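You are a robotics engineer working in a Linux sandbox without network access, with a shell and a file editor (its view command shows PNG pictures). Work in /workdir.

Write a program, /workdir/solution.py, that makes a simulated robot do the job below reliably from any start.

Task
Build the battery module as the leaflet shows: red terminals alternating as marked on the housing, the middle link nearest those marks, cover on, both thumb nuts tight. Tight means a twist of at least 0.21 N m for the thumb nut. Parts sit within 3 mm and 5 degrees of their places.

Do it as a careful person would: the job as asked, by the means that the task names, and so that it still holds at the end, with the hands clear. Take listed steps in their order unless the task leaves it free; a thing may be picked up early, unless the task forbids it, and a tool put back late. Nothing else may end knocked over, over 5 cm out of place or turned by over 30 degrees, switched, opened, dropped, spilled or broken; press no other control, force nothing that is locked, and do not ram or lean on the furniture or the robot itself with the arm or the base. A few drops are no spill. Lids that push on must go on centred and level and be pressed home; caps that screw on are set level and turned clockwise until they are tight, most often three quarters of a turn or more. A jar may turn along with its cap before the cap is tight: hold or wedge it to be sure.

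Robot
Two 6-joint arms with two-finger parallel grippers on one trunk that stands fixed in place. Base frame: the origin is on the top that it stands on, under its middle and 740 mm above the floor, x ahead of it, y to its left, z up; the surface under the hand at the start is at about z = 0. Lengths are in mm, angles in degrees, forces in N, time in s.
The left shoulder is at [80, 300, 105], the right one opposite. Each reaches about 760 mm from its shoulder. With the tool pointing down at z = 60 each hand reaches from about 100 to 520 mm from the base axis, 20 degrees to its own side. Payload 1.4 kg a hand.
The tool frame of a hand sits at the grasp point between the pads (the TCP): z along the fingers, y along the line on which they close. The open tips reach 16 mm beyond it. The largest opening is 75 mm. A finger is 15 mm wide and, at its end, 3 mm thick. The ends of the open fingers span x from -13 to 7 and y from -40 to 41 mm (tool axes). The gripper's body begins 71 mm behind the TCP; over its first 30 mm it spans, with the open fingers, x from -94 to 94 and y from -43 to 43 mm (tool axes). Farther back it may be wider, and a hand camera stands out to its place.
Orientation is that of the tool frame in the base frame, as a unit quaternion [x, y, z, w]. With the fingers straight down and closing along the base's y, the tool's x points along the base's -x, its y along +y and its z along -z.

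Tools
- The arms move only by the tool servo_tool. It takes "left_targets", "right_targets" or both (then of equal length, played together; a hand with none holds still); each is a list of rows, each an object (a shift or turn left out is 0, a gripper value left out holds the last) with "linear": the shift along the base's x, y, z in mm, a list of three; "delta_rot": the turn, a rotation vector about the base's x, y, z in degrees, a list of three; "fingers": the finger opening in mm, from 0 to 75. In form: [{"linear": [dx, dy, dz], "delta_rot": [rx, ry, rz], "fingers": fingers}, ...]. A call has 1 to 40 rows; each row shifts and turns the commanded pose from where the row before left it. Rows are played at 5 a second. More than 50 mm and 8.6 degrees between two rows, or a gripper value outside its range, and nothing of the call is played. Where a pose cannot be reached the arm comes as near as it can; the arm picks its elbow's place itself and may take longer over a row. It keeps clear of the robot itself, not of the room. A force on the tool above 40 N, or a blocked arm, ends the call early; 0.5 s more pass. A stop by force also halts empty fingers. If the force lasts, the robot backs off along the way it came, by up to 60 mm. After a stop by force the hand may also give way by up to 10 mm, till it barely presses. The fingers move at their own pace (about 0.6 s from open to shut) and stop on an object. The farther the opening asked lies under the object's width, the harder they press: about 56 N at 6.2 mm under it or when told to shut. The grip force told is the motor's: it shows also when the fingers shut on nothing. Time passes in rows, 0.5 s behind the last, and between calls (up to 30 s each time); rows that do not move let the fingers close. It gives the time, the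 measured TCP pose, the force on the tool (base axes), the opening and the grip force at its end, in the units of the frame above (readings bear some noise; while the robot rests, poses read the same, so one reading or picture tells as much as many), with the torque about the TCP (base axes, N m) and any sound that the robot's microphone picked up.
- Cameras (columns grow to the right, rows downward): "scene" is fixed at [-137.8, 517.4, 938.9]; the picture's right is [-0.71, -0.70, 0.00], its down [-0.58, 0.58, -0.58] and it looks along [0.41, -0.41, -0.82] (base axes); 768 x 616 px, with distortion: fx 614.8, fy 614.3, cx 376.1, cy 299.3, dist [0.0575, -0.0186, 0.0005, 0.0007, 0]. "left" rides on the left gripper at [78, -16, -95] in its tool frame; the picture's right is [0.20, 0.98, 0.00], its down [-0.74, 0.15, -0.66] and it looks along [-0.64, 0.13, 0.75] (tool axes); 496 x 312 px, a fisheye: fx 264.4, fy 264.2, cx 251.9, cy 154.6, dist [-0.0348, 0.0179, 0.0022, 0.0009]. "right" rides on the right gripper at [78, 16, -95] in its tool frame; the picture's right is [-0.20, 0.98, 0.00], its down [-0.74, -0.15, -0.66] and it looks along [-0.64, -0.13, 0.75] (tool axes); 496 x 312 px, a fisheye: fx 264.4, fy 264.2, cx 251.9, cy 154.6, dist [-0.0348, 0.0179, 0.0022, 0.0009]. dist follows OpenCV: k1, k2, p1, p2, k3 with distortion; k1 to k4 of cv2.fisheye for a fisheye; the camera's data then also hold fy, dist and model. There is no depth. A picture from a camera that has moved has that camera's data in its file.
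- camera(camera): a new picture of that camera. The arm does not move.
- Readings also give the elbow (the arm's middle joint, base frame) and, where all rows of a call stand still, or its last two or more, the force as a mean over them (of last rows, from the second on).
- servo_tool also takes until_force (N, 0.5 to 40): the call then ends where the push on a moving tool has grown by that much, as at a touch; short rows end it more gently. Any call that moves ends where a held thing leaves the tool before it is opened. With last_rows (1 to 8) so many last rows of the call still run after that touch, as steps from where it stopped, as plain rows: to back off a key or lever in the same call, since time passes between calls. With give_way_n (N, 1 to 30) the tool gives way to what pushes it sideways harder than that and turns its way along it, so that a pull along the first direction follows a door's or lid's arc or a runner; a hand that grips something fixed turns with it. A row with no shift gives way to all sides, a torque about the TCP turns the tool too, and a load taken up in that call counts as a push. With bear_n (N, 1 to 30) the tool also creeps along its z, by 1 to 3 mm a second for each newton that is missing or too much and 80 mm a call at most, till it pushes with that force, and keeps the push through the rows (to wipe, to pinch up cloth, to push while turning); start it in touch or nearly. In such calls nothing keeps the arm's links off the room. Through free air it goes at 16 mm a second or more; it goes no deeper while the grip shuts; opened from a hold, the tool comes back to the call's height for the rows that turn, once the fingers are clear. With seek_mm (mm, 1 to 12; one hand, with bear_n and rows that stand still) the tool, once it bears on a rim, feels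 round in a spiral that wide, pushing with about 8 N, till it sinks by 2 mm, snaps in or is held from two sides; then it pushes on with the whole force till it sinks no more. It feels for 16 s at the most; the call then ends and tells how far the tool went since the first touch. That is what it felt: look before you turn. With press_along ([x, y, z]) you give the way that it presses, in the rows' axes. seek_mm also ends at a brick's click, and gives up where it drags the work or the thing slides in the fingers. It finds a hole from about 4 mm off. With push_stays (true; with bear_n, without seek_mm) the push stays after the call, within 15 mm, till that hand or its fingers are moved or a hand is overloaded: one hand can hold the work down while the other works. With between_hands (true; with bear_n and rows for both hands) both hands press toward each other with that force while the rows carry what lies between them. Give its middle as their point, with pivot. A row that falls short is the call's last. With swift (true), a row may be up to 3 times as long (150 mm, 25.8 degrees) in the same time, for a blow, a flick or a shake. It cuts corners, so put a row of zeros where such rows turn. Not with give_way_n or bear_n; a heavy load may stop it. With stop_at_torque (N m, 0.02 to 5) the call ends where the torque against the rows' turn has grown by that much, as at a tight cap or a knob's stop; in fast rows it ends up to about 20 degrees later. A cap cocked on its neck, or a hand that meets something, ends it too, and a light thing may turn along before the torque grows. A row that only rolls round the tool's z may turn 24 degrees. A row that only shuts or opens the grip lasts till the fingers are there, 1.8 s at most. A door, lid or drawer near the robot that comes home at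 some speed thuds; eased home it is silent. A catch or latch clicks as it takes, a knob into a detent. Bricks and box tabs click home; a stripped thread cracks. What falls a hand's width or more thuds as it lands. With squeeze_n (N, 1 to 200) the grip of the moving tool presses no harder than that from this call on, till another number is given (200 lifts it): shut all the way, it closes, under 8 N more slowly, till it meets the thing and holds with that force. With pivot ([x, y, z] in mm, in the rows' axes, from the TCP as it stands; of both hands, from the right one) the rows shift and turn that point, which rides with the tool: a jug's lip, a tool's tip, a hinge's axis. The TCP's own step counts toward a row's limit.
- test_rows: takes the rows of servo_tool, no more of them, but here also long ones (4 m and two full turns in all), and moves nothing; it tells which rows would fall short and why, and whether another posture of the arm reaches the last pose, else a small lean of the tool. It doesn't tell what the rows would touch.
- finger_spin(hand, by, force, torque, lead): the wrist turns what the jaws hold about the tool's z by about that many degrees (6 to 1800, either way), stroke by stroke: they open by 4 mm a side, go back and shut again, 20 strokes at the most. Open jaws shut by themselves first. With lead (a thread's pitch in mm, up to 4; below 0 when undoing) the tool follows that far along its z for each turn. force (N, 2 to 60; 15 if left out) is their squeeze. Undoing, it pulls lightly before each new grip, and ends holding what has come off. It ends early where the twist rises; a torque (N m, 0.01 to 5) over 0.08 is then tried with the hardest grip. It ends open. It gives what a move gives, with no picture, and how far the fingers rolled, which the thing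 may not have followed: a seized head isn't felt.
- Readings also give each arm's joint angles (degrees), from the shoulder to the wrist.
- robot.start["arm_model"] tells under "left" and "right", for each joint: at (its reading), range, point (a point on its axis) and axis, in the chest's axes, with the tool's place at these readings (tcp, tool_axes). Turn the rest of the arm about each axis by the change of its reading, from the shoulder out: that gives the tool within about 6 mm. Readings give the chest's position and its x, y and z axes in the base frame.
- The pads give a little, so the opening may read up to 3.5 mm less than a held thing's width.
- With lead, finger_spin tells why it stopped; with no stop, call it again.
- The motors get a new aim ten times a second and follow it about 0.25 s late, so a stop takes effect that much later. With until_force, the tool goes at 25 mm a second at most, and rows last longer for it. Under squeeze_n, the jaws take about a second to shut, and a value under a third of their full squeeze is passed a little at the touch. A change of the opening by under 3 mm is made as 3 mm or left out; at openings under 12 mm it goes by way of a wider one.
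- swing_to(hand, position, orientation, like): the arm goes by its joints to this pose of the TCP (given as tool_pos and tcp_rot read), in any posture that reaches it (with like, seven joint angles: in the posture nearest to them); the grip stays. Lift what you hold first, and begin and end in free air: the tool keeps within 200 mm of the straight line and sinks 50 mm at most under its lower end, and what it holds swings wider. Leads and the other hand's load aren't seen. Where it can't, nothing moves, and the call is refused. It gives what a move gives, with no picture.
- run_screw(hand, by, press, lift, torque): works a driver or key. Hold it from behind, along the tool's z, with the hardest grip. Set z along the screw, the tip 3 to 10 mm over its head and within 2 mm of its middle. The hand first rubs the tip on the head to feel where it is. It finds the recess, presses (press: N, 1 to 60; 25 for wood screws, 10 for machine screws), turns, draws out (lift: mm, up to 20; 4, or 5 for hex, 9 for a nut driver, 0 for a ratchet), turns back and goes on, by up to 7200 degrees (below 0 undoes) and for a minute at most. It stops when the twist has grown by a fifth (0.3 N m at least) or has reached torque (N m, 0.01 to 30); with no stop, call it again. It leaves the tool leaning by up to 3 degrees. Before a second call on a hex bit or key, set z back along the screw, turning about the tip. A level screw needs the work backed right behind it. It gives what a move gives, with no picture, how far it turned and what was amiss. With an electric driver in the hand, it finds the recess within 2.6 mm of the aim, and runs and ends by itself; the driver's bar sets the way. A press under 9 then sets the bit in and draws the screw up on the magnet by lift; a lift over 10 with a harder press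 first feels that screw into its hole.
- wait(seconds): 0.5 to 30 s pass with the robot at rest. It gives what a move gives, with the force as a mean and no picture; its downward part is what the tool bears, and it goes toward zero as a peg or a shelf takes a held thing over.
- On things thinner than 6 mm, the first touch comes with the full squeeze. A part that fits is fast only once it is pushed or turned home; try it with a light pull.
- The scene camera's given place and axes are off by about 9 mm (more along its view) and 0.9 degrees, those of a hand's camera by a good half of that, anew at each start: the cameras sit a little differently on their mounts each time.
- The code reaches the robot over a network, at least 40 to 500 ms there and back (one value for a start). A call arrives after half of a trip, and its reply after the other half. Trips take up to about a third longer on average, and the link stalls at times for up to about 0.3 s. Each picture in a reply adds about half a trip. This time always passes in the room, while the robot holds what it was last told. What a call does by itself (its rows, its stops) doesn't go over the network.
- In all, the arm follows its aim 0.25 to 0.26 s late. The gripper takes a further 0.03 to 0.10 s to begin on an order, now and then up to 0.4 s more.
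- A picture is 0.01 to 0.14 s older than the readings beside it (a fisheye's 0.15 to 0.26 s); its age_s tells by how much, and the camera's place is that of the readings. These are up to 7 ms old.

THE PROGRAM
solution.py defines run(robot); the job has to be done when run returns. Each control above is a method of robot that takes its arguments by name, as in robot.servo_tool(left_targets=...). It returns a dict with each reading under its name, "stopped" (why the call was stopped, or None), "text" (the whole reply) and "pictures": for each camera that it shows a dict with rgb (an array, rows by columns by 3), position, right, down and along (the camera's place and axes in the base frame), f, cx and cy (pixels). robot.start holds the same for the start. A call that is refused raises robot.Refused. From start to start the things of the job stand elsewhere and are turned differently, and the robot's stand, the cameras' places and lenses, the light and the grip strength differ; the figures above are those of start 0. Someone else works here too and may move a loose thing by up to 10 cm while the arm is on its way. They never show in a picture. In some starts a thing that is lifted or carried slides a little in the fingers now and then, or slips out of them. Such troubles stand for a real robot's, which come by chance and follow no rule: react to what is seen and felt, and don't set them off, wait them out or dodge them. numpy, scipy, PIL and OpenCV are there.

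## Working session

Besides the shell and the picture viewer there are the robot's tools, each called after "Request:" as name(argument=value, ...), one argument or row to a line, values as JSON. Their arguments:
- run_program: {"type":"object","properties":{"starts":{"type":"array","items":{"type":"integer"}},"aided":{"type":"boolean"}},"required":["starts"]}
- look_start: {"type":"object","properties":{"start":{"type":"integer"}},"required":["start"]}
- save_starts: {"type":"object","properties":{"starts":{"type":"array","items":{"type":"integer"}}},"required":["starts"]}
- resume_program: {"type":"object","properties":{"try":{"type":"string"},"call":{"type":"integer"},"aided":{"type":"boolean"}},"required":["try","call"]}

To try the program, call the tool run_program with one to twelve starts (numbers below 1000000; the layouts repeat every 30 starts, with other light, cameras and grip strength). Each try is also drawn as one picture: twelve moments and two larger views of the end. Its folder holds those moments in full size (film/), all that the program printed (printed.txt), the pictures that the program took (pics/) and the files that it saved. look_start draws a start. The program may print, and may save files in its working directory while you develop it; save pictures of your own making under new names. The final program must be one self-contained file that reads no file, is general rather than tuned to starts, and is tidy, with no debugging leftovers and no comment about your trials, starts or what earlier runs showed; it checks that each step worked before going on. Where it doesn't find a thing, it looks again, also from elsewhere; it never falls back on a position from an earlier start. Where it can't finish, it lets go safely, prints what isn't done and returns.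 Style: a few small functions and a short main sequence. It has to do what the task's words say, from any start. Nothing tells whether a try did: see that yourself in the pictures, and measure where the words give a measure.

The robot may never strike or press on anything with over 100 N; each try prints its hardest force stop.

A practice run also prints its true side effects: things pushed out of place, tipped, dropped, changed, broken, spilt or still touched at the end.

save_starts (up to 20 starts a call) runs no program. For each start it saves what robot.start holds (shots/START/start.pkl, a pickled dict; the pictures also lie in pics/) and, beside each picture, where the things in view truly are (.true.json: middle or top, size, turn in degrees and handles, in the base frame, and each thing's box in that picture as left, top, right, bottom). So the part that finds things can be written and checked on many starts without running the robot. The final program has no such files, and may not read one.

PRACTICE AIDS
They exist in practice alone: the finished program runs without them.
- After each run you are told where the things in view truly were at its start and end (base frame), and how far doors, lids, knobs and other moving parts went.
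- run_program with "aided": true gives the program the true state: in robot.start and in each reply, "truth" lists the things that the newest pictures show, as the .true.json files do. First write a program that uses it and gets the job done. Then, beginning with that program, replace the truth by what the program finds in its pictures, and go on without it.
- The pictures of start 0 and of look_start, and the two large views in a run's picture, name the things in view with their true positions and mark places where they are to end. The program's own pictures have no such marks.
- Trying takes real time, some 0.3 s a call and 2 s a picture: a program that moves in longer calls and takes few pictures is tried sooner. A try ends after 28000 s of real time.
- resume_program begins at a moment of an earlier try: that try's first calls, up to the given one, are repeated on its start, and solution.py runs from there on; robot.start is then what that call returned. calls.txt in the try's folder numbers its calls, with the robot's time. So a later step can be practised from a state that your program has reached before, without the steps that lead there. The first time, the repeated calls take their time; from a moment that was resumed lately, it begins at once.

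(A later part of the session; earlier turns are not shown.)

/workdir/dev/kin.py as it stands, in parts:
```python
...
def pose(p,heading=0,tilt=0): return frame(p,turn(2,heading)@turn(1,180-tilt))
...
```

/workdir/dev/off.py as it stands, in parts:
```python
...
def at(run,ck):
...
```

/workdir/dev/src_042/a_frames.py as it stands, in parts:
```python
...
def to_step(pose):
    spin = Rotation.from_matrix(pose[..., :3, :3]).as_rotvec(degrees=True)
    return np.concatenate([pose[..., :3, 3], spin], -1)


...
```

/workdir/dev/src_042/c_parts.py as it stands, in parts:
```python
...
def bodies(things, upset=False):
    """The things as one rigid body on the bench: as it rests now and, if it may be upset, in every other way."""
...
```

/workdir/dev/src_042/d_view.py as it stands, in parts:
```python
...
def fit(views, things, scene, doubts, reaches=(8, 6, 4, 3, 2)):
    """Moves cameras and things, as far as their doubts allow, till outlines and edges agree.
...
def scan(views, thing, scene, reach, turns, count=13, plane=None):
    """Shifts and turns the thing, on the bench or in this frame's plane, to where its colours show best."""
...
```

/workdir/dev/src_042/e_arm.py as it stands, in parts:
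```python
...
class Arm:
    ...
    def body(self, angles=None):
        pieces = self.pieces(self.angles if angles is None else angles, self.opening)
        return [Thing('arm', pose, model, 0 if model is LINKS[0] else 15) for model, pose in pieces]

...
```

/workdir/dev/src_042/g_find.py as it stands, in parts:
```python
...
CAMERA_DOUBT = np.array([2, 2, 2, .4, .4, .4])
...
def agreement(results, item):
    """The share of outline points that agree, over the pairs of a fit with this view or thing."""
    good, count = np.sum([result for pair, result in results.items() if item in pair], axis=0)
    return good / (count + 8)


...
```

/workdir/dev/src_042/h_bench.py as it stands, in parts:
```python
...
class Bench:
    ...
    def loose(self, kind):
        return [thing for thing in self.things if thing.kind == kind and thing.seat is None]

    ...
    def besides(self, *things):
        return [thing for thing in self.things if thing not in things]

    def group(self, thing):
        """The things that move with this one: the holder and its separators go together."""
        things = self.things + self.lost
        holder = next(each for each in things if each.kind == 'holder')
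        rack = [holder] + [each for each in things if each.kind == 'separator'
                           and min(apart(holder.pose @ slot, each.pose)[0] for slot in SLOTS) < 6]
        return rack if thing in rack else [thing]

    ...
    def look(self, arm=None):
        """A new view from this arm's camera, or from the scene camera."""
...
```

```bash
cd /workdir/runs/043_start166; grep -E "^\[(112|119|179) " notes.txt | cut -c1-200; python3 -c "
import cv2,numpy as np
a=[cv2.imread(f'v{k}_loc.jpg') for k in (112,119,179,181)]
cv2.imwrite('/tmp/m.png',np.vstack([np.hstack(a[:2]),np.hstack(a[2:])]))"; cd /workdir; grep -n "def scan" -A48 src/d_view.py; grep -n "def best_guess" -A20 src/*.py
```

```text
[112 c296 r337] guess None 0.71 -62.84
[112 c296 r337] guess -45 0.23 -105.64
[112 c296 r337] guess -30 0.20 -89.13
[112 c296 r337] guess -15 0.33 -69.63
[112 c296 r337] guess 0 0.71 -62.23
[112 c296 r337] guess 15 0.72 -62.16
[112 c296 r337] guess 30 0.21 -28.28
[112 c296 r337] guess 45 0.23 -27.83
[112 c296 r337] locate separator 0.71 [1.6 24.9 0 0 0 1.3] [0.3 1.8 -0.2 -0.2 -0.1 0.7] 0.71
[112 c296 r337] MISHAP the separator stands otherwise than it seemed
[119 c317 r352] guess None 0.64 -63.00
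[119 c317 r352] guess -45 0.19 -107.41
[119 c317 r353] guess -30 0.26 -87.17
[119 c317 r353] guess -15 0.38 -67.45
[119 c317 r353] guess 0 0.65 -62.96
[119 c317 r353] guess 15 0.80 -63.41
[119 c317 r353] guess 30 0.28 -35.58
[119 c317 r353] guess 45 0.22 -25.67
[119 c317 r353] locate separator 0.75 [-2.4 -23.6 0 0 0 -0.6] [-0.9 -5 0.7 0.6 -0.1 0.2] 0.75
[119 c317 r353] MISHAP the separator stands otherwise than it seemed
[179 c505 r506] guess None 0.67 -64.21
[179 c505 r506] guess -45 0.23 -110.43
[179 c505 r506] guess -30 0.19 -95.22
[179 c505 r506] guess -15 0.69 -65.33
[179 c505 r507] guess 0 0.62 -64.68
[179 c505 r507] guess 15 0.64 -64.57
[179 c505 r507] guess 30 0.26 -33.61
[179 c505 r507] guess 45 0.26 -29.40
[179 c505 r507] locate separator 0.67 [-6 -13.5 0 0 0 -1.4] [0.4 2.1 -0.2 -0.2 0.2 0.6] 0.67
202:def scan(views, thing, scene, reach, turns, count=13, plane=None):
203-    """Shifts and turns the thing, on the bench or in this frame's plane, to where its colours show best."""
204-    plane = shift(*thing.pose[:3, 3]) if plane is None else plane
205-    steps = (np.unique(np.linspace(-end, end, count)) for end in np.broadcast_to(reach, 2))
206-    shifts = np.array([plane @ shift(x, y) @ inv(plane) for x, y in itertools.product(*steps)])
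207-    start, best = thing.pose, (-np.inf, None)
208-    for angle in turns:
209-        thing.pose = plane @ turn(2, angle) @ inv(plane) @ start
210-        poses = shifts @ thing.pose
211-        scores = sum(Outline(view, thing, scene + [thing], 5).contrast(poses) for view in views)
212-        best = max(best, (scores.max(), poses[scores.argmax()]), key=lambda pair: pair[0])
213-    thing.pose = best[1]
214-
215-
216-def best_guess(items, guess, settings):
217-    """Lets a guess move the items once for each setting and keeps the best outcome; returns its worth."""
218-    def arrange(poses):
219-        for item, pose in zip(items, poses):
220-            item.pose = pose
221-
222-    starts, found = [item.pose for item in items], []
223-    for setting in settings:
224-        arrange(starts)
225-        found.append((guess(setting), [item.pose for item in items]))
226-    worth, poses = max(found, key=lambda pair: pair[0])
227-    arrange(poses)
228-    return worth
229-
230-
231-def swivel(view, thing, scene, reach=6):
232-    """Turns a camera whose aim is only roughly known till the thing's colours show best."""
233-    steps = np.linspace(-reach, reach, 25)
234-    sight = unit((inv(view.pose) @ thing.pose)[:3, 3])
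235-    across = unit(np.cross(sight, (0, 1, 0)))
236-    spins = np.array(list(itertools.product(steps, steps, steps[2::5]))) @ [across, np.cross(sight, across), sight]
237-    cameras = np.tile(view.pose, (len(spins), 1, 1))
238-    cameras[:, :3, :3] = view.pose[:3, :3] @ Rotation.from_rotvec(spins, degrees=True).as_matrix()
239-    scores = Outline(view, thing, scene, 7).contrast(view.pose @ inv(cameras) @ thing.pose)
240-    view.pose = cameras[scores.argmax()]
241-
242-
src/d_view.py:216:def best_guess(items, guess, settings):
src/d_view.py-217-    """Lets a guess move the items once for each setting and keeps the best outcome; returns its worth."""
src/d_view.py-218-    def arrange(poses):
src/d_view.py-219-        for item, pose in zip(items, poses):
src/d_view.py-220-            item.pose = pose
src/d_view.py-221-
src/d_view.py-222-    starts, found = [item.pose for item in items], []
src/d_view.py-223-    for setting in settings:
src/d_view.py-224-        arrange(starts)
src/d_view.py-225-        found.append((guess(setting), [item.pose for item in items]))
src/d_view.py-226-    worth, poses = max(found, key=lambda pair: pair[0])
src/d_view.py-227-    arrange(poses)
src/d_view.py-228-    return worth
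src/d_view.py-229-
src/d_view.py-230-
src/d_view.py-231-def swivel(view, thing, scene, reach=6):
src/d_view.py-232-    """Turns a camera whose aim is only roughly known till the thing's colours show best."""
src/d_view.py-233-    steps = np.linspace(-reach, reach, 25)
src/d_view.py-234-    sight = unit((inv(view.pose) @ thing.pose)[:3, 3])
src/d_view.py-235-    across = unit(np.cross(sight, (0, 1, 0)))
src/d_view.py-236-    spins = np.array(list(itertools.product(steps, steps, steps[2::5]))) @ [across, np.cross(sight, across), sight]
```

View /tmp/m.png

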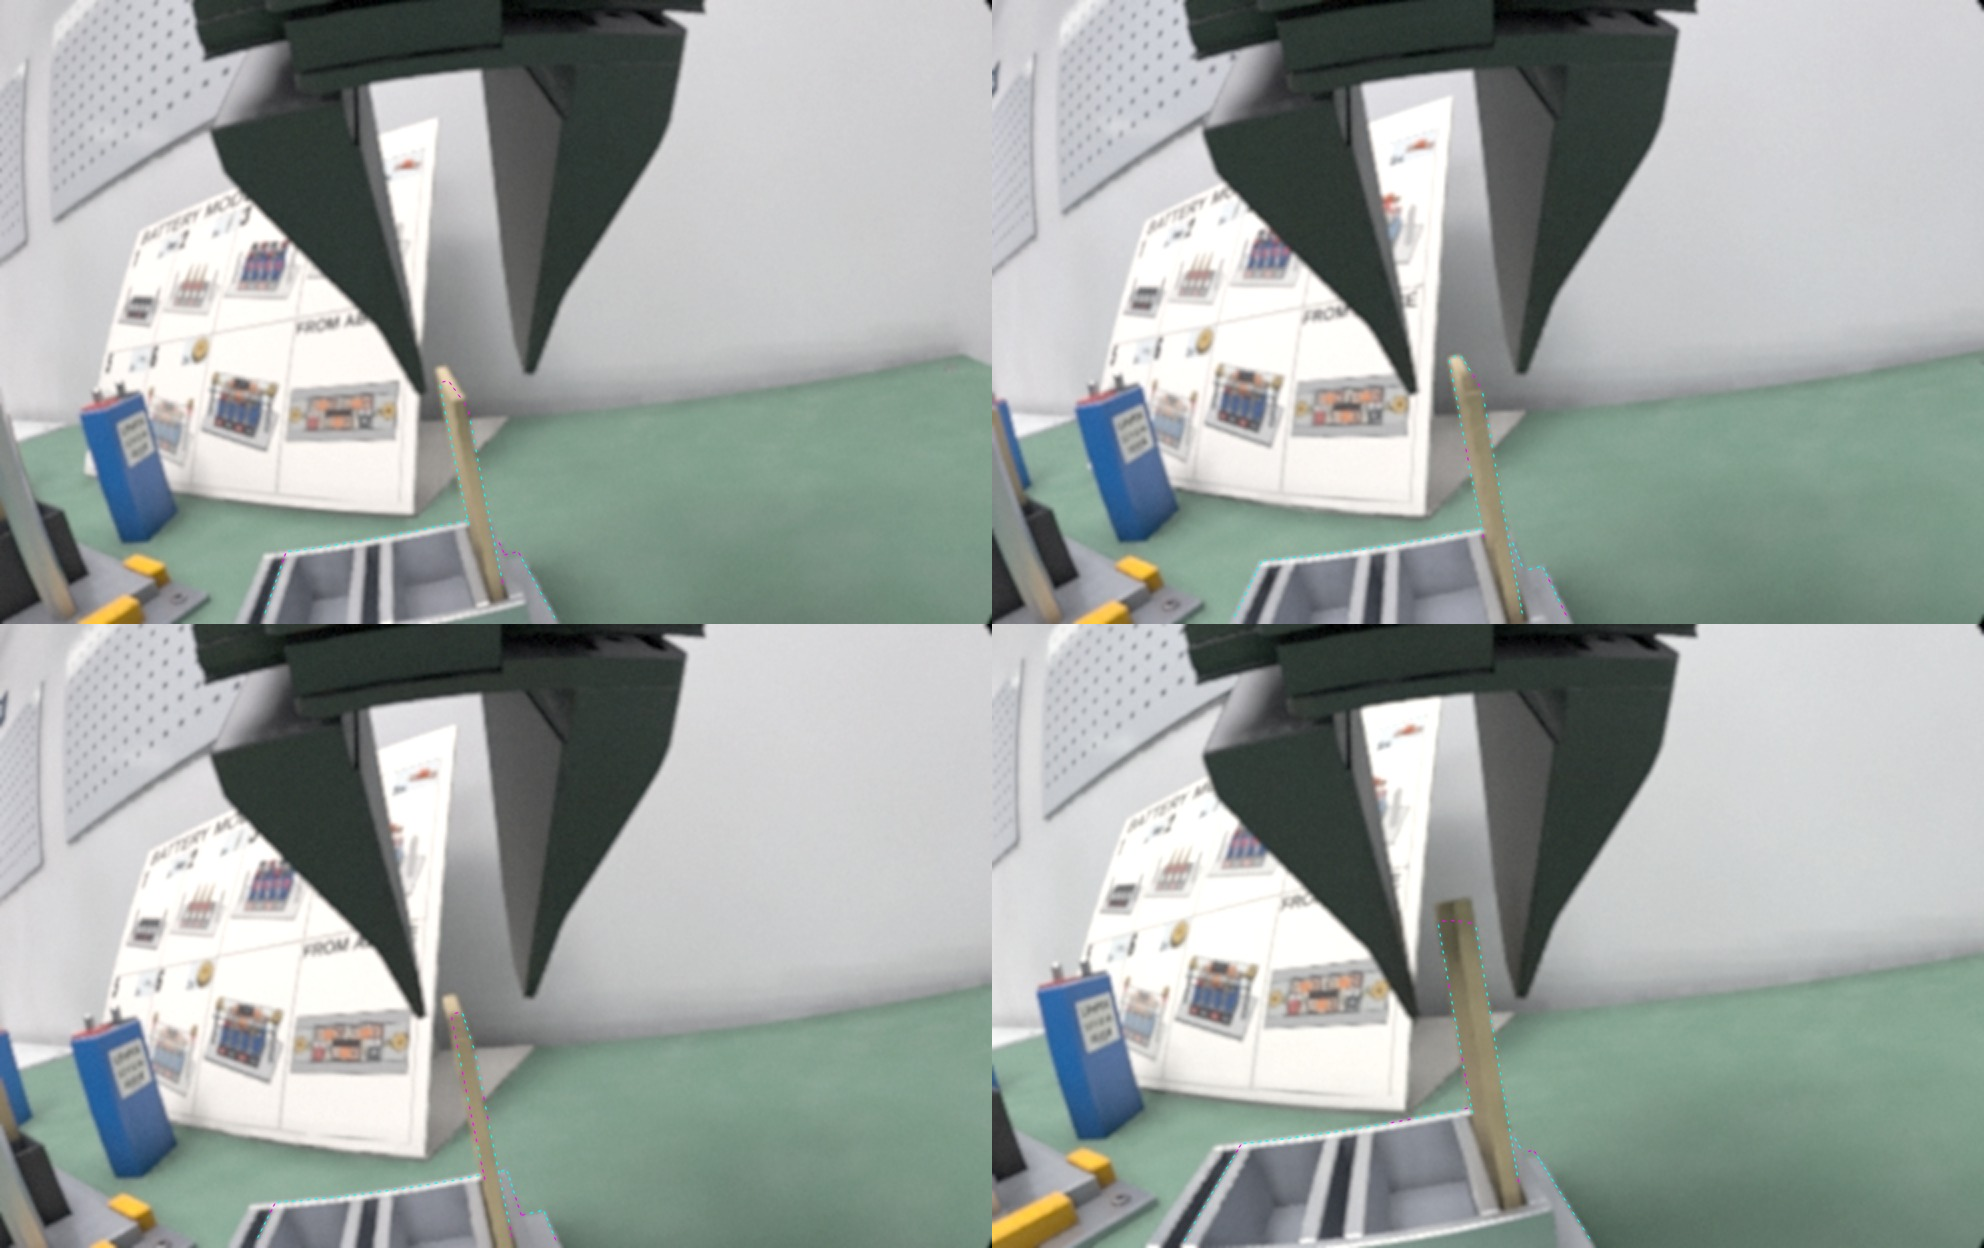

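```bash
cd /workdir/dev; export OMP_NUM_THREADS=1 OPENBLAS_NUM_THREADS=1; grep -n "^def fit" -A50 ../src/d_view.py; grep -n "^class Outline" -A70 ../src/d_view.py
cat > t80.py <<'E'
import off,numpy as np,re,sys,copy
from off import *
off.show=lambda *a:None;off.note=lambda *a:None
run='043_start166'
for k in (51,80,112,119,127,134,142,149,157,164,172,179,181):
    b=at(run,'loc%d'%(k-1));arm=b.arms[1]
    part=b.loose('separator')[0];first=b.look(arm);group=b.group(part);others=b.besides(*group);out=[]
    for sc,r in (16,16),(0,16),(0,4),(4,4):
        view=copy.copy(first);body=next(bodies(group))
        if sc: scan([view],body,others,sc,[0],sc+1)
        s=to_step(inv(group[0].pose)@body.pose@body.rest)[:2]
        res=fit([view],[body],others+[body],{body:np.array([r,r,0,0,0,1.2]),view:CAMERA_DOUBT})
        out.append('%s>%s %.2f'%(np.round(s),np.round(to_step(inv(group[0].pose)@body.pose@body.rest)[:2]),agreement(res,body)))
    print(k,np.round(group[0].pose[:2,3]),' | '.join(out))
E
python3 t80.py
```

```text
170:def fit(views, things, scene, doubts, reaches=(8, 6, 4, 3, 2)):
171-    """Moves cameras and things, as far as their doubts allow, till outlines and edges agree.
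172-
173-    Returns for each pair of view and thing how many outline points agree and how many there are.
174-    """
175-    items = list(views) + list(things)
176-    starts = [item.pose for item in items]
177-    stiffness = np.concatenate([np.maximum(doubts.get(item, np.zeros(6)), 1e-3) ** -2. for item in items])
178-    for reach in reaches:
179-        rows, spans = [np.zeros((0, 6 * len(items) + 3))], {}
180-        for view, thing in itertools.product(views, things):
181-            outline = Outline(view, thing, scene)
182-            first = sum(map(len, rows))
183-            spans[view, thing] = slice(first, first + len(outline.points))
184-            if len(outline.points):
185-                slopes = np.zeros((len(outline.points), len(items), 6))
186-                slopes[:, items.index(view)], slopes[:, items.index(thing)] = outline.slopes(thing)
187-                rows.append(np.column_stack([slopes.reshape(len(slopes), -1), *outline.gaps(reach), outline.worth]))
188-        rows = np.vstack(rows)
189-        slopes, (gaps, weights, worth) = rows[:, :-3], rows[:, -3:].T
190-        moved = np.concatenate([to_step(inv(start) @ item.pose) for start, item in zip(starts, items)])
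191-        misses = gaps
192-        for scale in reach / np.array([1, 1.5, 2, 2.5, 2.5]):
193-            pull = slopes.T * (2 * worth * weights / (1 + (misses / scale) ** 2) ** 2)
194-            steps = np.linalg.solve(pull @ slopes + np.diag(stiffness), pull @ gaps - stiffness * moved)
195-            misses = gaps - slopes @ steps
196-        for item, step in zip(items, steps.reshape(-1, 6)):
197-            item.pose = item.pose @ to_pose(step)
198-    good = weights * (abs(misses) < 1)
199-    return {pair: (good[span].sum(), len(good[span])) for pair, span in spans.items()}
200-
201-
202-def scan(views, thing, scene, reach, turns, count=13, plane=None):
203-    """Shifts and turns the thing, on the bench or in this frame's plane, to where its colours show best."""
204-    plane = shift(*thing.pose[:3, 3]) if plane is None else plane
205-    steps = (np.unique(np.linspace(-end, end, count)) for end in np.broadcast_to(reach, 2))
206-    shifts = np.array([plane @ shift(x, y) @ inv(plane) for x, y in itertools.product(*steps)])
207-    start, best = thing.pose, (-np.inf, None)
208-    for angle in turns:
209-        thing.pose = plane @ turn(2, angle) @ inv(plane) @ start
210-        poses = shifts @ thing.pose
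211-        scores = sum(Outline(view, thing, scene + [thing], 5).contrast(poses) for view in views)
212-        best = max(best, (scores.max(), poses[scores.argmax()]), key=lambda pair: pair[0])
213-    thing.pose = best[1]
214-
215-
216-def best_guess(items, guess, settings):
217-    """Lets a guess move the items once for each setting and keeps the best outcome; returns its worth."""
218-    def arrange(poses):
219-        for item, pose in zip(items, poses):
220-            item.pose = pose
105:class Outline:
106-    """Points along the visible colour borders of a thing, with their pixels and outward normals."""
107-
108-    def __init__(self, view, thing, scene, spacing=4):
109-        self.view, pose = view, inv(view.pose) @ thing.pose
110-        starts, ends, left, right = thing.model.edges.transpose(1, 0, 2)
111-        sight = starts - inv(pose)[:3, 3]
112-        rims = np.flatnonzero(((left * sight).sum(1) < 0) != ((right * sight).sum(1) < 0))
113-        lengths = norm(view.project(carry(pose, starts[rims])) - view.project(carry(pose, ends[rims])), axis=1)
114-        counts = np.clip(np.round(lengths / spacing), lengths > 1.2, 60).astype(int)
115-        edge = np.repeat(rims, counts)
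116-        share = np.concatenate([(np.arange(count) + .5) / count for count in counts] + [[]])
117-        local = starts[edge] + (ends - starts)[edge] * share[:, None]
118-        points, colours = carry(pose, local), thing.model.edge_colours[edge]
119-        along = unit((ends - starts)[edge]) @ pose[:3, :3].T
120-        outward = np.cross(points, along)
121-        outward = unit(outward * (outward * ((left + right)[edge] @ pose[:3, :3].T)).sum(1, keepdims=True))
122-        rays = unit(unit(points) + np.multiply.outer([0, 1.6, -1.6], outward) / view.focal[0])
123-        depths, met = (found.reshape(3, -1) for found in view.cast(rays.reshape(-1, 3), scene))
124-        depths = depths - norm(points, axis=1)
125-        keep = view.covers(points) & (depths[0] > -.7) & (depths[1] > -12) & (colours != BULK)
126-        keep &= (met[1] != colours) & (met[2] == colours) & ((met[1] != BULK) | (depths[1] > 20))
127-        self.worth = 1.5 / (1 + np.bincount(edge[keep])[edge[keep]] / 4)
128-        self.local, self.points, self.colours = local[keep], points[keep], colours[keep]
129-        self.pixels = view.project(self.points)
130-        self.tangents = unit(view.project(self.points + .05 * along[keep]) - self.pixels)
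131-        normals = self.tangents[:, ::-1] * (-1, 1)
132-        away = view.project(self.points + .05 * outward[keep]) - self.pixels
133-        self.normals = normals * np.sign((normals * away).sum(1, keepdims=True))
134-
135-    def gaps(self, reach):
136-        """How far outward the picture's edge lies from each point (pixels), and how sure that is."""
137-        steps = np.arange(-reach - 3, reach + 3.1, .5)
138-        lines = self.pixels[:, None] + steps[:, None] * self.normals[:, None]
139-        profile = sum(sample(self.view.image, lines + k * self.tangents[:, None]) for k in (-1, 0, 1)) / 3
140-        slope = norm(profile[:, 2:] - profile[:, :-2], axis=2)
141-        before, here, after = slope[:, 4:-6], slope[:, 5:-5], slope[:, 6:-4]
142-        own = np.zeros(lines.shape[:2])
143-        for colour in set(self.colours):
144-            own[self.colours == colour] = sample(self.view.maps[colour], lines[self.colours == colour])
145-        match, steps = own[:, 2:-10] * (1 - own[:, 10:-2]), steps[6:-6]
146-        score = ((here >= before) & (here >= after)) * np.minimum(here / .05, 1) ** 2 * here ** .5
147-        score *= (match + .03) * np.exp(-.5 * (steps / reach) ** 2)
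148-        best = np.arange(len(score)), score.argmax(1)
149-        gaps = steps[best[1]] + .25 * (before - after)[best] / np.minimum((before + after - 2 * here)[best], -1e-6)
150-        weights = np.minimum(here[best] / .06, 1) * np.minimum(2 * match[best] + .1, 1) * (score[best] > 0)
151-        return gaps * (weights > 0), weights
152-
153-    def contrast(self, pose):
154-        """For an array of poses of the thing: how many points have its colour inside and not outside."""
155-        pixels, total = self.view.project(carry(inv(self.view.pose) @ pose, self.local)), np.zeros(len(pose))
156-        for colour, step in itertools.product(set(self.colours), (-3.5, -1.5, 1.5, 3.5)):
157-            spots = (pixels + step * self.normals)[:, self.colours == colour]
158-            total -= np.sign(step) * sample(self.view.maps[colour], spots).sum(1) * (.15 if colour == STEEL else .5)
159-        return total
160-
161-    def slopes(self, thing):
162-        """How far the points move outward (pixels) for small steps of the camera and of the thing."""
163-        moved = self.view.project(self.points + .01 * np.eye(3)[:, None]) - self.pixels
164-        push = (moved * self.normals).sum(2).T / .01
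165-        own = push @ (inv(self.view.pose) @ thing.pose)[:3, :3]
166-        return (-np.c_[push, np.radians(np.cross(self.points, push))],
167-                np.c_[own, np.radians(np.cross(self.local, own))])
168-
169-
170-def fit(views, things, scene, doubts, reaches=(8, 6, 4, 3, 2)):
171-    """Moves cameras and things, as far as their doubts allow, till outlines and edges agree.
172-
173-    Returns for each pair of view and thing how many outline points agree and how many there are.
174-    """
175-    items = list(views) + list(things)
51 [ 439. -163.] [4. 3.]>[ 2. -2.] 0.74 | [0. 0.]>[ 2. -2.] 0.74 | [0. 0.]>[ 1. -1.] 0.74 | [4. 3.]>[ 2. -1.] 0.74
80 [ 438. -165.] [-0.  4.]>[-2.  1.] 0.79 | [-0.  0.]>[-2.  1.] 0.78 | [-0.  0.]>[-1.  0.] 0.79 | [-0.  4.]>[-1.  2.] 0.76
112 [ 439. -164.] [ 2. 17.]>[ 2. 25.] 0.71 | [0. 0.]>[ 2. 24.] 0.72 | [0. 0.]>[0. 4.] 0.65 | [0. 0.]>[0. 4.] 0.65
119 [ 462. -154.] [-1. -6.]>[-1. -2.] 0.64 | [0. 0.]>[-1. -2.] 0.64 | [0. 0.]>[-1. -1.] 0.62 | [0. 0.]>[-1. -1.] 0.62
127 [ 440. -163.] [ 4. 13.]>[ 6. 25.] 0.67 | [0. 0.]>[ 3. -0.] 0.77 | [0. 0.]>[ 2. -0.] 0.76 | [4. 3.]>[ 4. 12.] 0.66
134 [ 464. -157.] [-5. -9.]>[-4. -5.] 0.64 | [0. 0.]>[-4. -4.] 0.64 | [0. 0.]>[-3. -3.] 0.64 | [-4. -3.]>[-4. -4.] 0.63
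142 [ 440. -163.] [ 2. 17.]>[ 2. 23.] 0.71 | [-0.  0.]>[ 2. 23.] 0.71 | [-0.  0.]>[0. 4.] 0.64 | [ 0. -4.]>[0. 1.] 0.67
149 [ 462. -154.] [-0. -4.]>[-0. -5.] 0.64 | [0. 0.]>[-0. -5.] 0.63 | [0. 0.]>[-0. -3.] 0.63 | [-0. -4.]>[-0. -5.] 0.63
157 [ 440. -163.] [ 3. 14.]>[ 4. 26.] 0.59 | [0. 0.]>[ 4. 26.] 0.59 | [0. 0.]>[1. 1.] 0.63 | [2. 4.]>[ 3. 15.] 0.48
164 [ 465. -155.] [ -3. -10.]>[-4. -8.] 0.69 | [ 0. -0.]>[-4. -8.] 0.70 | [ 0. -0.]>[-2. -4.] 0.58 | [-3.  4.]>[-3.  5.] 0.39
172 [ 439. -164.] [ 4. 13.]>[ 6. 32.] 0.52 | [-0.  0.]>[ 3. -3.] 0.40 | [-0.  0.]>[2. 1.] 0.43 | [4. 3.]>[ 4. 11.] 0.50
179 [ 470. -155.] [ -6. -15.]>[ -6. -14.] 0.67 | [0. 0.]>[-4. 18.] 0.45 | [0. 0.]>[-4.  1.] 0.42 | [-5. -2.]>[-5. -1.] 0.42
181 [ 456. -156.] [ 3. 10.]>[2. 2.] 0.76 | [0. 0.]>[2. 2.] 0.76 | [0. 0.]>[2. 1.] 0.76 | [2. 4.]>[2. 2.] 0.76
```

```bash
cd /workdir/dev; export OMP_NUM_THREADS=1 OPENBLAS_NUM_THREADS=1; cat > t80.py <<'E'
import off,numpy as np,re,sys,copy
from off import *
off.show=lambda *a:None;off.note=lambda *a:None
run='043_start166'
for k in (51,80,112,119,127,134,142,149,157,164,172,179,181):
    b=at(run,'loc%d'%(k-1));arm=b.arms[1]
    part=b.loose('separator')[0];first=b.look(arm);group=b.group(part);others=b.besides(*group);out=[]
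    for r,cam,rs,again in (16,1,(8,6,4,3,2),0),(3,2,(8,6,4,3,2),0),(3,2,(12,10,8,6,4,3,2),0),(2,3,(16,12,8,6,4,3,2),0),(0,3,(16,12,8,6,4),1),(16,2,(12,10,8,6,4,3,2),0):
        view=copy.copy(first);body=next(bodies(group))
        res=fit([view],[body],others+[body],{body:np.array([r,r,0,0,0,1.2]),view:cam*CAMERA_DOUBT},rs)
        if again: res=fit([view],[body],others+[body],{body:np.array([8,8,0,0,0,1.2]),view:CAMERA_DOUBT},(4,3,2))
        out.append('%s v%s %.2f'%(np.round(to_step(inv(group[0].pose)@body.pose@body.rest)[:2]).astype(int),np.round(to_step(inv(first.pose)@view.pose)[1]).astype(int),agreement(res,body)))
    print(k,np.round(group[0].pose[:2,3]),' | '.join(out))
E
python3 t80.py; grep -h "MOVE separator" ../runs/04[13]_start*/notes.txt ../runs/038*/notes.txt | grep -oE "\([0-9-]+,[0-9-]+,[0-9-]+\)" | sort | uniq -c; cat ../src/f_plan.py
```

```text
51 [ 439. -163.] [ 2 -2] v-3 0.74 | [ 0 -1] v-2 0.74 | [ 0 -1] v-2 0.74 | [0 0] v-2 0.74 | [0 0] v-2 0.74 | [ 1 -2] v-3 0.74
80 [ 438. -165.] [-2  1] v-4 0.78 | [-1  0] v-4 0.81 | [-1  0] v-4 0.80 | [0 0] v-4 0.80 | [0 0] v-4 0.79 | [-2  0] v-4 0.80
112 [ 439. -164.] [ 2 24] v2 0.72 | [0 6] v3 0.69 | [0 6] v3 0.69 | [0 2] v4 0.73 | [0 2] v3 0.73 | [ 2 23] v1 0.74
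119 [ 462. -154.] [-1 -2] v2 0.64 | [ 0 -1] v2 0.72 | [ 0 -1] v2 0.71 | [0 0] v1 0.71 | [0 0] v1 0.71 | [-1 -2] v2 0.73
127 [ 440. -163.] [3 0] v-6 0.77 | [ 1 -1] v-7 0.81 | [1 6] v2 0.69 | [0 2] v3 0.72 | [0 2] v2 0.74 | [ 5 22] v1 0.74
134 [ 464. -157.] [-4 -4] v2 0.64 | [-2 -1] v2 0.68 | [-2 -1] v2 0.69 | [0 0] v1 0.68 | [0 0] v1 0.70 | [-5 -5] v1 0.68
142 [ 440. -163.] [ 2 23] v1 0.71 | [0 6] v3 0.68 | [0 6] v3 0.68 | [0 2] v4 0.71 | [0 1] v3 0.70 | [ 2 21] v1 0.72
149 [ 462. -154.] [ 0 -5] v2 0.63 | [ 0 -1] v1 0.70 | [ 0 -1] v1 0.67 | [0 0] v1 0.69 | [0 0] v0 0.63 | [-2 -4] v1 0.67
157 [ 440. -163.] [ 4 26] v0 0.59 | [0 0] v-6 0.66 | [0 0] v-6 0.67 | [0 0] v-5 0.64 | [-1 -7] v0 0.57 | [1 1] v-6 0.67
164 [ 465. -155.] [-4 -8] v2 0.70 | [-1 -2] v2 0.64 | [-2 -2] v2 0.67 | [-1 -1] v2 0.68 | [0 0] v1 0.67 | [-5 -8] v2 0.69
172 [ 439. -164.] [ 3 -3] v2 0.40 | [1 0] v1 0.43 | [1 2] v0 0.49 | [0 1] v0 0.47 | [1 7] v-1 0.54 | [ 5 18] v-1 0.52
179 [ 470. -155.] [-4 18] v1 0.45 | [-2  0] v0 0.45 | [-2 -4] v2 0.64 | [-1 -1] v1 0.66 | [0 0] v-1 0.66 | [ -6 -12] v2 0.65
181 [ 456. -156.] [2 2] v-3 0.76 | [1 0] v-3 0.76 | [1 0] v-3 0.76 | [0 0] v-3 0.77 | [0 0] v-3 0.76 | [3 1] v-3 0.77
      2 (72,90,14)
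     12 (72,90,18)
     21 (72,90,22)
      4 (72,90,26)
      7 (72,90,30)
      1 (72,90,34)
      7 (72,90,38)
      8 (72,90,42)
      9 (72,90,46)
      6 (72,90,50)
      4 (72,90,54)
      2 (72,90,58)
# ---------------------------------------------------------------- planning

RANDOM = np.random.default_rng(0)
PINCH = shift(-3, 0, 7)
# Height of the pinch, headings, width, opening for the approach, and how far over its seat it is let go.
GRASPS = {
    'separator': [(72, (90, 270), 4, 24, 0)],
    'cell': [(89, (90, 270), 26, 48, 17), (89, (90, 270), 26, 48, 0), (85, (0, 180), 56, 75, 0)],
    'link': [(14, (0, 180), 17, 36, 0), (15, (90, 270), 17, 36, 0)],
    'cover': [(19, (0, 180), 12, 40, 0), (19, (90, 270), 60, 75, 0)],
    'nut': [(15, range(0, 360, 15), 27.5, 50, 0)]}
# For a fallen part: height of the pinch, headings and width.
FALLEN_GRASPS = {'cell': [(66, (0, 180), 56), (66, (90, 270), 26)], 'link': [(1, (90, 270), 56)],
                 'nut': [(10.5, range(0, 360, 15), 27.5)]}
# The axis and angle by which a fallen part is turned in one move, and the height at which it is then let go.
TIPPING = {'cell': (0, 90, 0), 'link': (0, 62, 9), 'nut': (1, 72, 3)}
# The turn after which a part looks the same.
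PERIOD = {'separator': 180, 'cell': 360, 'link': 180, 'cover': 180, 'nut': 15}
# The heights over its seat at which a part is lined up, and those below which it surely or likely has entered.
STAGES = {'separator': [47], 'cell': [106, 47], 'link': [18], 'cover': [24], 'nut': [19]}
ENTERED = {'separator': (32, 36), 'cell': (32, 36), 'link': (5, 7), 'cover': (9, 13.5), 'nut': (9.3, 9.3)}
SPARE = 8
# A nut's turn per stroke, its pitch, and the torque in N m that it is given.
STROKE, THREAD, TIGHT = 100, 1, .4
# Scores are negative; a move that scores less than FAIR is better made by way of a spot on the bench.
FAIR = -14
Hold = namedtuple('Hold', 'key pose width opening drop back skew lean cost')
Move = namedtuple('Move', 'score arm part take leave goal')


def gap(points, things, far=40):
    """The distance from each point to the nearest of the things, less their margins, up to far."""
    gaps, columns = np.full(len(points), float(far)), np.ascontiguousarray(points.T)
    low, high = columns.min(1), columns.max(1)
    for thing in things:
        model, reach = thing.model, far + thing.margin
        axes, middle = thing.pose[:3, :3], carry(thing.pose, model.middle)[0]
        if norm(middle - middle.clip(low, high)) < model.radius + reach:
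            local = axes.T @ (columns - middle[:, None])
            near = np.flatnonzero((abs(local) < (model.high - model.middle + reach)[:, None]).all(0))
            if len(near):
                gaps[near] = np.minimum(gaps[near], model.distance(local.T[near] + model.middle) - thing.margin)
    return gaps


def own_room(pieces, things=()):
    """For each posture: the room between an arm's hand, with its load, and its base, its upper arm or the things."""
    points = np.concatenate([carry(pose, model.skin[::2]) for model, pose in pieces[5:]], 1)
    gaps = [model.distance(carry(inv(pose), points).reshape(-1, 3)) for model, pose in pieces[:2]]
    return np.min([*gaps, gap(points.reshape(-1, 3), things)], axis=0).reshape(len(points), -1).min(1)


def leeway(arm, path, opening):
    """For each posture: how far the raw commands, shake included, are from where the robot halts a hand."""
    body = (FOOT, arm.base), (FOOT, arm.other.base), (LINKS[0], arm.other.base), (MODELS['mast'], shift())
    commands = np.vstack([path + arm.bias + sign * tremor(path[-1]) for sign in BOTH])
    rooms = own_room(arm.pieces(commands, opening, np.zeros(18)),
                     [Thing('body', arm.drift @ pose, model) for model, pose in body])
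    return rooms.reshape(2, -1).min(0) - 6


def clearance(arm, path, things, opening, load=None):
    """For each posture: the room left round the arm and its load, and the hand's height over the bench."""
    pieces = arm.pieces(path, opening) + ([(load.model, arm.tool(path) @ arm.grip)] if load else [])
    skins = [carry(pose, model.skin) for model, pose in pieces[1:]]
    points, hand = np.concatenate(skins, 1), np.concatenate(skins[4:], 1)
    margins = np.concatenate([np.full(len(model.skin), model.margin) for model, _ in pieces[1:]])
    # Near its own shoulder the arm's place is well known.
    margins = margins * np.clip(norm(points - arm.base[:3, 3], axis=2) / 150 - .2, 0, 1)
    gaps = np.minimum(gap(points.reshape(-1, 3), things).reshape(len(path), -1), points[..., 2] + 2)
    # The wrist must not pass over the shoulder, where the arm would have to flip.
    room = np.minimum((gaps - margins).min(1), (inv(pieces[0][1]) @ pieces[4][1])[:, 0, 3] - 40)
    raw = leeway(arm, path, opening) - 7
    room = np.min([room, own_room(pieces) - 4, np.maximum(raw, raw / 10)], axis=0)
    return room, hand[..., 2].min(1)


def route(arm, goal, things):
    """A path to these joint angles that stays high and clear of the things."""
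    def judge(vias):
        path = arm.sweep(*vias, goal)
        fine = np.vstack([path, (path[1:] + path[:-1]) / 2])
        room, height = clearance(arm, fine, things, arm.opening, arm.load)
        ways = np.minimum(*(abs(fine - end).max(1) for end in (arm.angles, goal)))
        least = min(room[0], room[len(path) - 1])
        shortfall = np.maximum(np.minimum(least + 1.5 * ways, 22) - room, 0)
        low = np.maximum(np.minimum(height[[0, len(path) - 1]].min() + 5 * ways, 130) - height, 0)
        safe = room.min() > min(least - .5 - abs(least) / 4, 8)
        return len(path) + (shortfall ** 2).sum() / 10 + low.sum() / 30, safe, path

    ends, middles = np.array([arm.angles, goal]), np.linspace(arm.angles, goal, 5)[[1, 3]]
    raised = [arm.solve(step) for step in (shift(z=80) @ arm.tool(ends), arm.tool(ends) @ shift(z=-70))]
    raised = [np.clip(np.where(np.isnan(each), middles, each), *ROOMY) for each in raised]
    folded = ends * (1, 0, 0, 0, 0, 1) + (0, -30, 112, 82, 0, 0)
    pairs = itertools.product([middles, folded, *raised], repeat=2)
    guesses = [np.array([first[0], second[1]]) for first, second in pairs]
    (cost, safe, path), vias = min(((judge(vias), vias) for vias in guesses), key=lambda pair: pair[0][0])
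    for count in range(200):
        if safe and (cost < len(path) + 2 or count > 24):
            return path
        change = RANDOM.normal((0, -.5, -.3, 0, 0, 0), 1, (2, 6)) * (8, 12, 12, 8, 6, 10) * RANDOM.uniform(.3, 1.5)
        changed = np.clip(vias + change[RANDOM.integers(2, size=2)], *ROOMY)
        result = judge(changed)
        if result[0] < cost:
            vias, (cost, safe, path) = changed, result
    raise Barred(f'the {arm.side} arm finds no free way')


@functools.cache
def holds(kind, cramped):
    """All ways to pinch a part. Holds with the same key differ only by the part's symmetry.

    Cramped holds are begun from closer by and less open, or askew or leaning, so that the closing
    fingers turn the part.
    """
    slants = [(skew, 0) for skew in range(-36, 37, 12)] + [(0, -12), (0, 12)]
    return [Hold((height, heading % PERIOD[kind], tilt), shift(z=height) @ aim(heading, tilt) @ inv(PINCH), width,
                 min(opening + abs(skew) * width / 32 + abs(lean) / 3, 75), drop, back, skew, lean,
                 ((tilt - 15) / 18) ** 2 + drop / 14 + (60 - back) / 20 + abs(skew) / 6 + abs(lean) / 4)
            for height, headings, width, wide, drop in GRASPS[kind] if not (cramped and drop)
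            for back, opening in [(60, wide)] + cramped * [(30, width + 11)]
            for skew, lean in (slants if cramped and 10 < width < 27 else [(0, 0)])
            for heading in headings for tilt in range(-38, 80, 4)]


def fallen_holds(part):
    """The ways to pinch a fallen part from above, with the fingertips just over the bench.

    Metal glares when it is seen from straight above, so holds with that view cost more.
    """
    tips = [(x, 0, FINGER_CUTS[0][0]) for x in FINGER_CUTS[0][1:3]]
    for height, headings, width in FALLEN_GRASPS[part.kind]:
        for heading, tilt in itertools.product(headings, range(-180, 180, 3)):
            tool = part.pose @ shift(z=height) @ aim(heading, tilt) @ inv(PINCH)
            if tool[2, 2] < -.65 and abs(tool[2, 1]) < .1:
                pose = inv(part.pose) @ shift(z=max(2.5 - carry(tool, tips)[:, 2].min(), 0)) @ tool
                key, glare = (height, heading % PERIOD[part.kind], tilt), tool[2, :3] @ (-.45, 0, .89) < -.96
                yield Hold(key, pose, width, min(width + 22, 75), 0, 60, 0, 0, 1.5 * glare)


def grasp(hold, pose):
    """The tool's pose for a hold on a part at this pose."""
    pinch = pose @ hold.pose @ PINCH @ turn(0, hold.lean)
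    return frame(pinch[:3, 3] + (0, 0, hold.drop), (turn(2, hold.skew) @ pinch)[:3, :3]) @ inv(PINCH)


def stops(kind, hold, pose, seated=False):
    """The tool poses for taking or leaving a part: drawn back, nearly there, there, lifted and turned."""
    tool, rise = grasp(hold, pose), STAGES[kind][0] + SPARE if seated else lift(kind, hold)
    turns = (-STROKE / 2, -STROKE) if seated and kind == 'nut' else ()
    turned = [shift(z=above) @ pose @ turn(2, angle) @ hold.pose for angle in turns for above in (0, rise)]
    return np.array([tool @ shift(z=-hold.back), tool @ shift(z=-20), tool, shift(z=rise) @ tool, *turned])


def lift(kind, hold):
    """How far a part is lifted before it is carried off."""
    return 40 if kind == 'separator' else min(STAGES[kind][0], hold.back / 2)


def options(arms, kind, pose, things, seated=False, ways=None, keys=None):
    """For each arm and key, the best hold on a part at this pose, with its score."""
    found, usable = {}, [hold for hold in ways or holds(kind, False) if seated or not hold.drop]
    poses = np.array([stops(kind, hold, pose, seated) for hold in usable])
    for arm in arms:
        for hold, path in zip(usable, arm.solve(poses)):
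            free, best = slack(path).min(), found.get((arm, hold.key), (-np.inf,))[0]
            if free > 1.5 and -hold.cost - 12 / free > best and (keys is None or (arm, hold.key) in keys):
                opening = hold.width + 6 if seated else hold.opening
                room = clearance(arm, path, things + arm.other.body()[:1], opening)[0].min()
                score = -hold.cost - 12 / free - 8 / (max(room, -1) + 1.5)
                if room > -1 and score > best:
                    found[arm, hold.key] = score, hold
    return found


def in_module(pose):
    return pose[2, 3] > FLOOR - 1 and upright(pose)


def top_score(found):
    return max((score for score, _ in found.values()), default=FAIR)


def ways_to_take(arms, part, things):
    others = [thing for thing in things if thing is not part]
    found = options(arms, part.kind, part.pose, others)
    return found if top_score(found) > -4 else options(arms, part.kind, part.pose, others, ways=holds(part.kind, True))


def best_move(part, takes, goal, leaves):
    """The best move of the part to the goal, given the options at both ends; its score tells if there is none.

    Holds like those that have gone wrong with this part score less.
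    """
    moves = [Move(-np.inf, None, part, None, None, goal)]
    for arm, key in takes.keys() & leaves.keys():
        (first, take), (second, leave) = takes[arm, key], leaves[arm, key]
        first -= sum(blame * np.exp(-((key[2] - old[2]) / 12) ** 2)
                     for each, old, blame in part.mishaps if (each, old[:2]) == (arm, key[:2]))
        if abs(take.skew) < 20 or not in_module(goal):
            turned = goal @ leave.pose @ inv(take.pose)
            moves.append(Move(first + second, arm, part, take, leave._replace(pose=take.pose), turned))
    return max(moves, key=score_of)


def score_of(move):
    return move.score


def free_spots(bench, kind, things):
    """Random poses on the bench, well away from everything, where a part can be set down."""
    bases = [arm.body()[0] for arm in bench.arms]
    for _ in range(1500):
        pose = shift(*RANDOM.uniform((120, -520), (460, 520))) @ turn(2, RANDOM.uniform(0, 360))
        points = carry(pose, MODELS[kind].skin)
        x, y, _ = carry(inv(bench.housing.pose), points).T
        on_bench = abs(x).max() < 550 and y.min() > -340
        if on_bench and gap(points, things, 60).min() > 45 and gap(points, bases, 120).min() > 110:
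            yield pose


def open_seats(bench, kind):
    seats = [bench.housing.pose @ seat for seat in SEATS[kind]]
    return [seat for seat in seats if all(apart(seat, thing.seat)[0] > 1 for thing in bench.module())]


def future(bench, kind):
    """The things as they will be once all parts of this kind are in the module."""
    kinds = list(SEATS)[:list(SEATS).index(kind) + 1]
    return ([thing for thing in bench.things if thing.kind not in kinds]
            + [Thing(each, bench.housing.pose @ seat) for each in kinds for seat in SEATS[each]])


def relay(bench, part, takes, seats):
    """A move of the part to a spot on the bench, if possible to one from which it can get to one of the seats."""
    things, best = future(bench, part.kind), best_move(part, {}, None, {})
    leaves = [options(bench.arms, part.kind, seat, [each for each in things if apart(each.pose, seat)[0] > 1],
                      seated=True) for seat in seats]
    things = list({*things, *bench.things} - {part})
    for count, spot in enumerate(free_spots(bench, part.kind, things) if takes and part.kind != 'separator' else ()):
        there = options(bench.arms, part.kind, spot, things, keys=set(takes).union(*leaves))
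        first = best_move(part, takes, spot, there)
        onward = max(best_move(part, there, seat, leave).score for seat, leave in zip(seats, leaves))
        best = max(best, first._replace(score=min(first.score, max(onward, FAIR - 4)) - 4), key=score_of)
        if best.score > FAIR + 3 - count / 10:
            break
    return best


def turn_over(bench, part):
    """A move that brings a fallen part nearer to upright or, failing that, to another spot."""
    def move_to(goal, cost=0):
        move = best_move(part, takes, goal, options(bench.arms, kind, goal, things, ways=ways, keys=takes))
        return move._replace(score=move.score - cost)

    kind, things, ways = part.kind, bench.besides(part), list(fallen_holds(part))
    takes, best = options(bench.arms, kind, part.pose, things, ways=ways), best_move(part, {}, None, {})
    axis, angle, height = TIPPING[kind]
    tipped = shift(z=height) @ lying(kind, turn(axis, 90 - 90 * round(part.pose[2, 2]) - angle))
    for count, spot in enumerate(free_spots(bench, kind, things + future(bench, kind)) if takes else ()):
        best = max(best, move_to(spot @ tipped), move_to(spot @ lying(kind, part.pose), 14), key=score_of)
        if best.score > FAIR + 8 - count / 10:
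            break
    return best


def put_aside(bench, move):
    """A move that stands the part, held as in this move, on a free spot of the bench."""
    part, key, moves = move.part, (move.arm, move.take.key), []
    for spot in free_spots(bench, part.kind, future(bench, part.kind) + bench.besides(part)):
        there = options(bench.arms, part.kind, spot, bench.besides(part), keys={key})
        moves += [best_move(part, {key: (0, move.take)}, spot, there)] if there else []
        if len(moves) == 12:
            break
    if not moves:
        raise Trouble(f'there is no room to put the {part.kind} down')
    return max(moves, key=score_of)


def rescue(bench, part):
    """A move for a part that the growing module would cut off, or None."""
    then = top_score(ways_to_take(bench.arms, part, future(bench, part.kind)))
    takes = ways_to_take(bench.arms, part, bench.things) if then < -5 else {}
    if top_score(takes) > then + 2:
        move = relay(bench, part, takes, open_seats(bench, part.kind))
        return move if move.arm else None
    return None


def next_move(bench, kind, seats):
    """The next move of a loose part toward a seat. Parts that will get harder to take go first, fallen ones last."""
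    parts, things = [part for part in bench.loose(kind) if upright(part.pose)], future(bench, kind)
    for arm in bench.arms:
        arm.anchor()
    takes = {part: ways_to_take(bench.arms, part, bench.things) for part in parts}
    leaves = [options(bench.arms, kind, seat, bench.besides(*parts), seated=True) for seat in seats]
    table = [[best_move(part, takes[part], seat, leave) for seat, leave in zip(seats, leaves)] for part in parts]
    plans = [[row[k] for row, k in zip(table, order)] for order in itertools.permutations(range(len(seats)))]
    plan = max(plans, key=lambda moves: sum(max(move.score, FAIR - 8) for move in moves))
    urgency = {part: top_score(takes[part]) - top_score(ways_to_take(bench.arms, part, things)) for part in parts}
    plan.sort(key=lambda move: -urgency[move.part] - max(move.score, FAIR - 8) / 4)
    for move in plan:
        if move.score < FAIR:
            move = max(move, relay(bench, move.part, takes[move.part], [move.goal]), key=score_of)
        if move.arm:
            return move
    for part in bench.loose(kind):
        if part not in parts and (move := turn_over(bench, part)).arm:
            return move
    raise Trouble(f'no {kind} can be brought to its place')
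```

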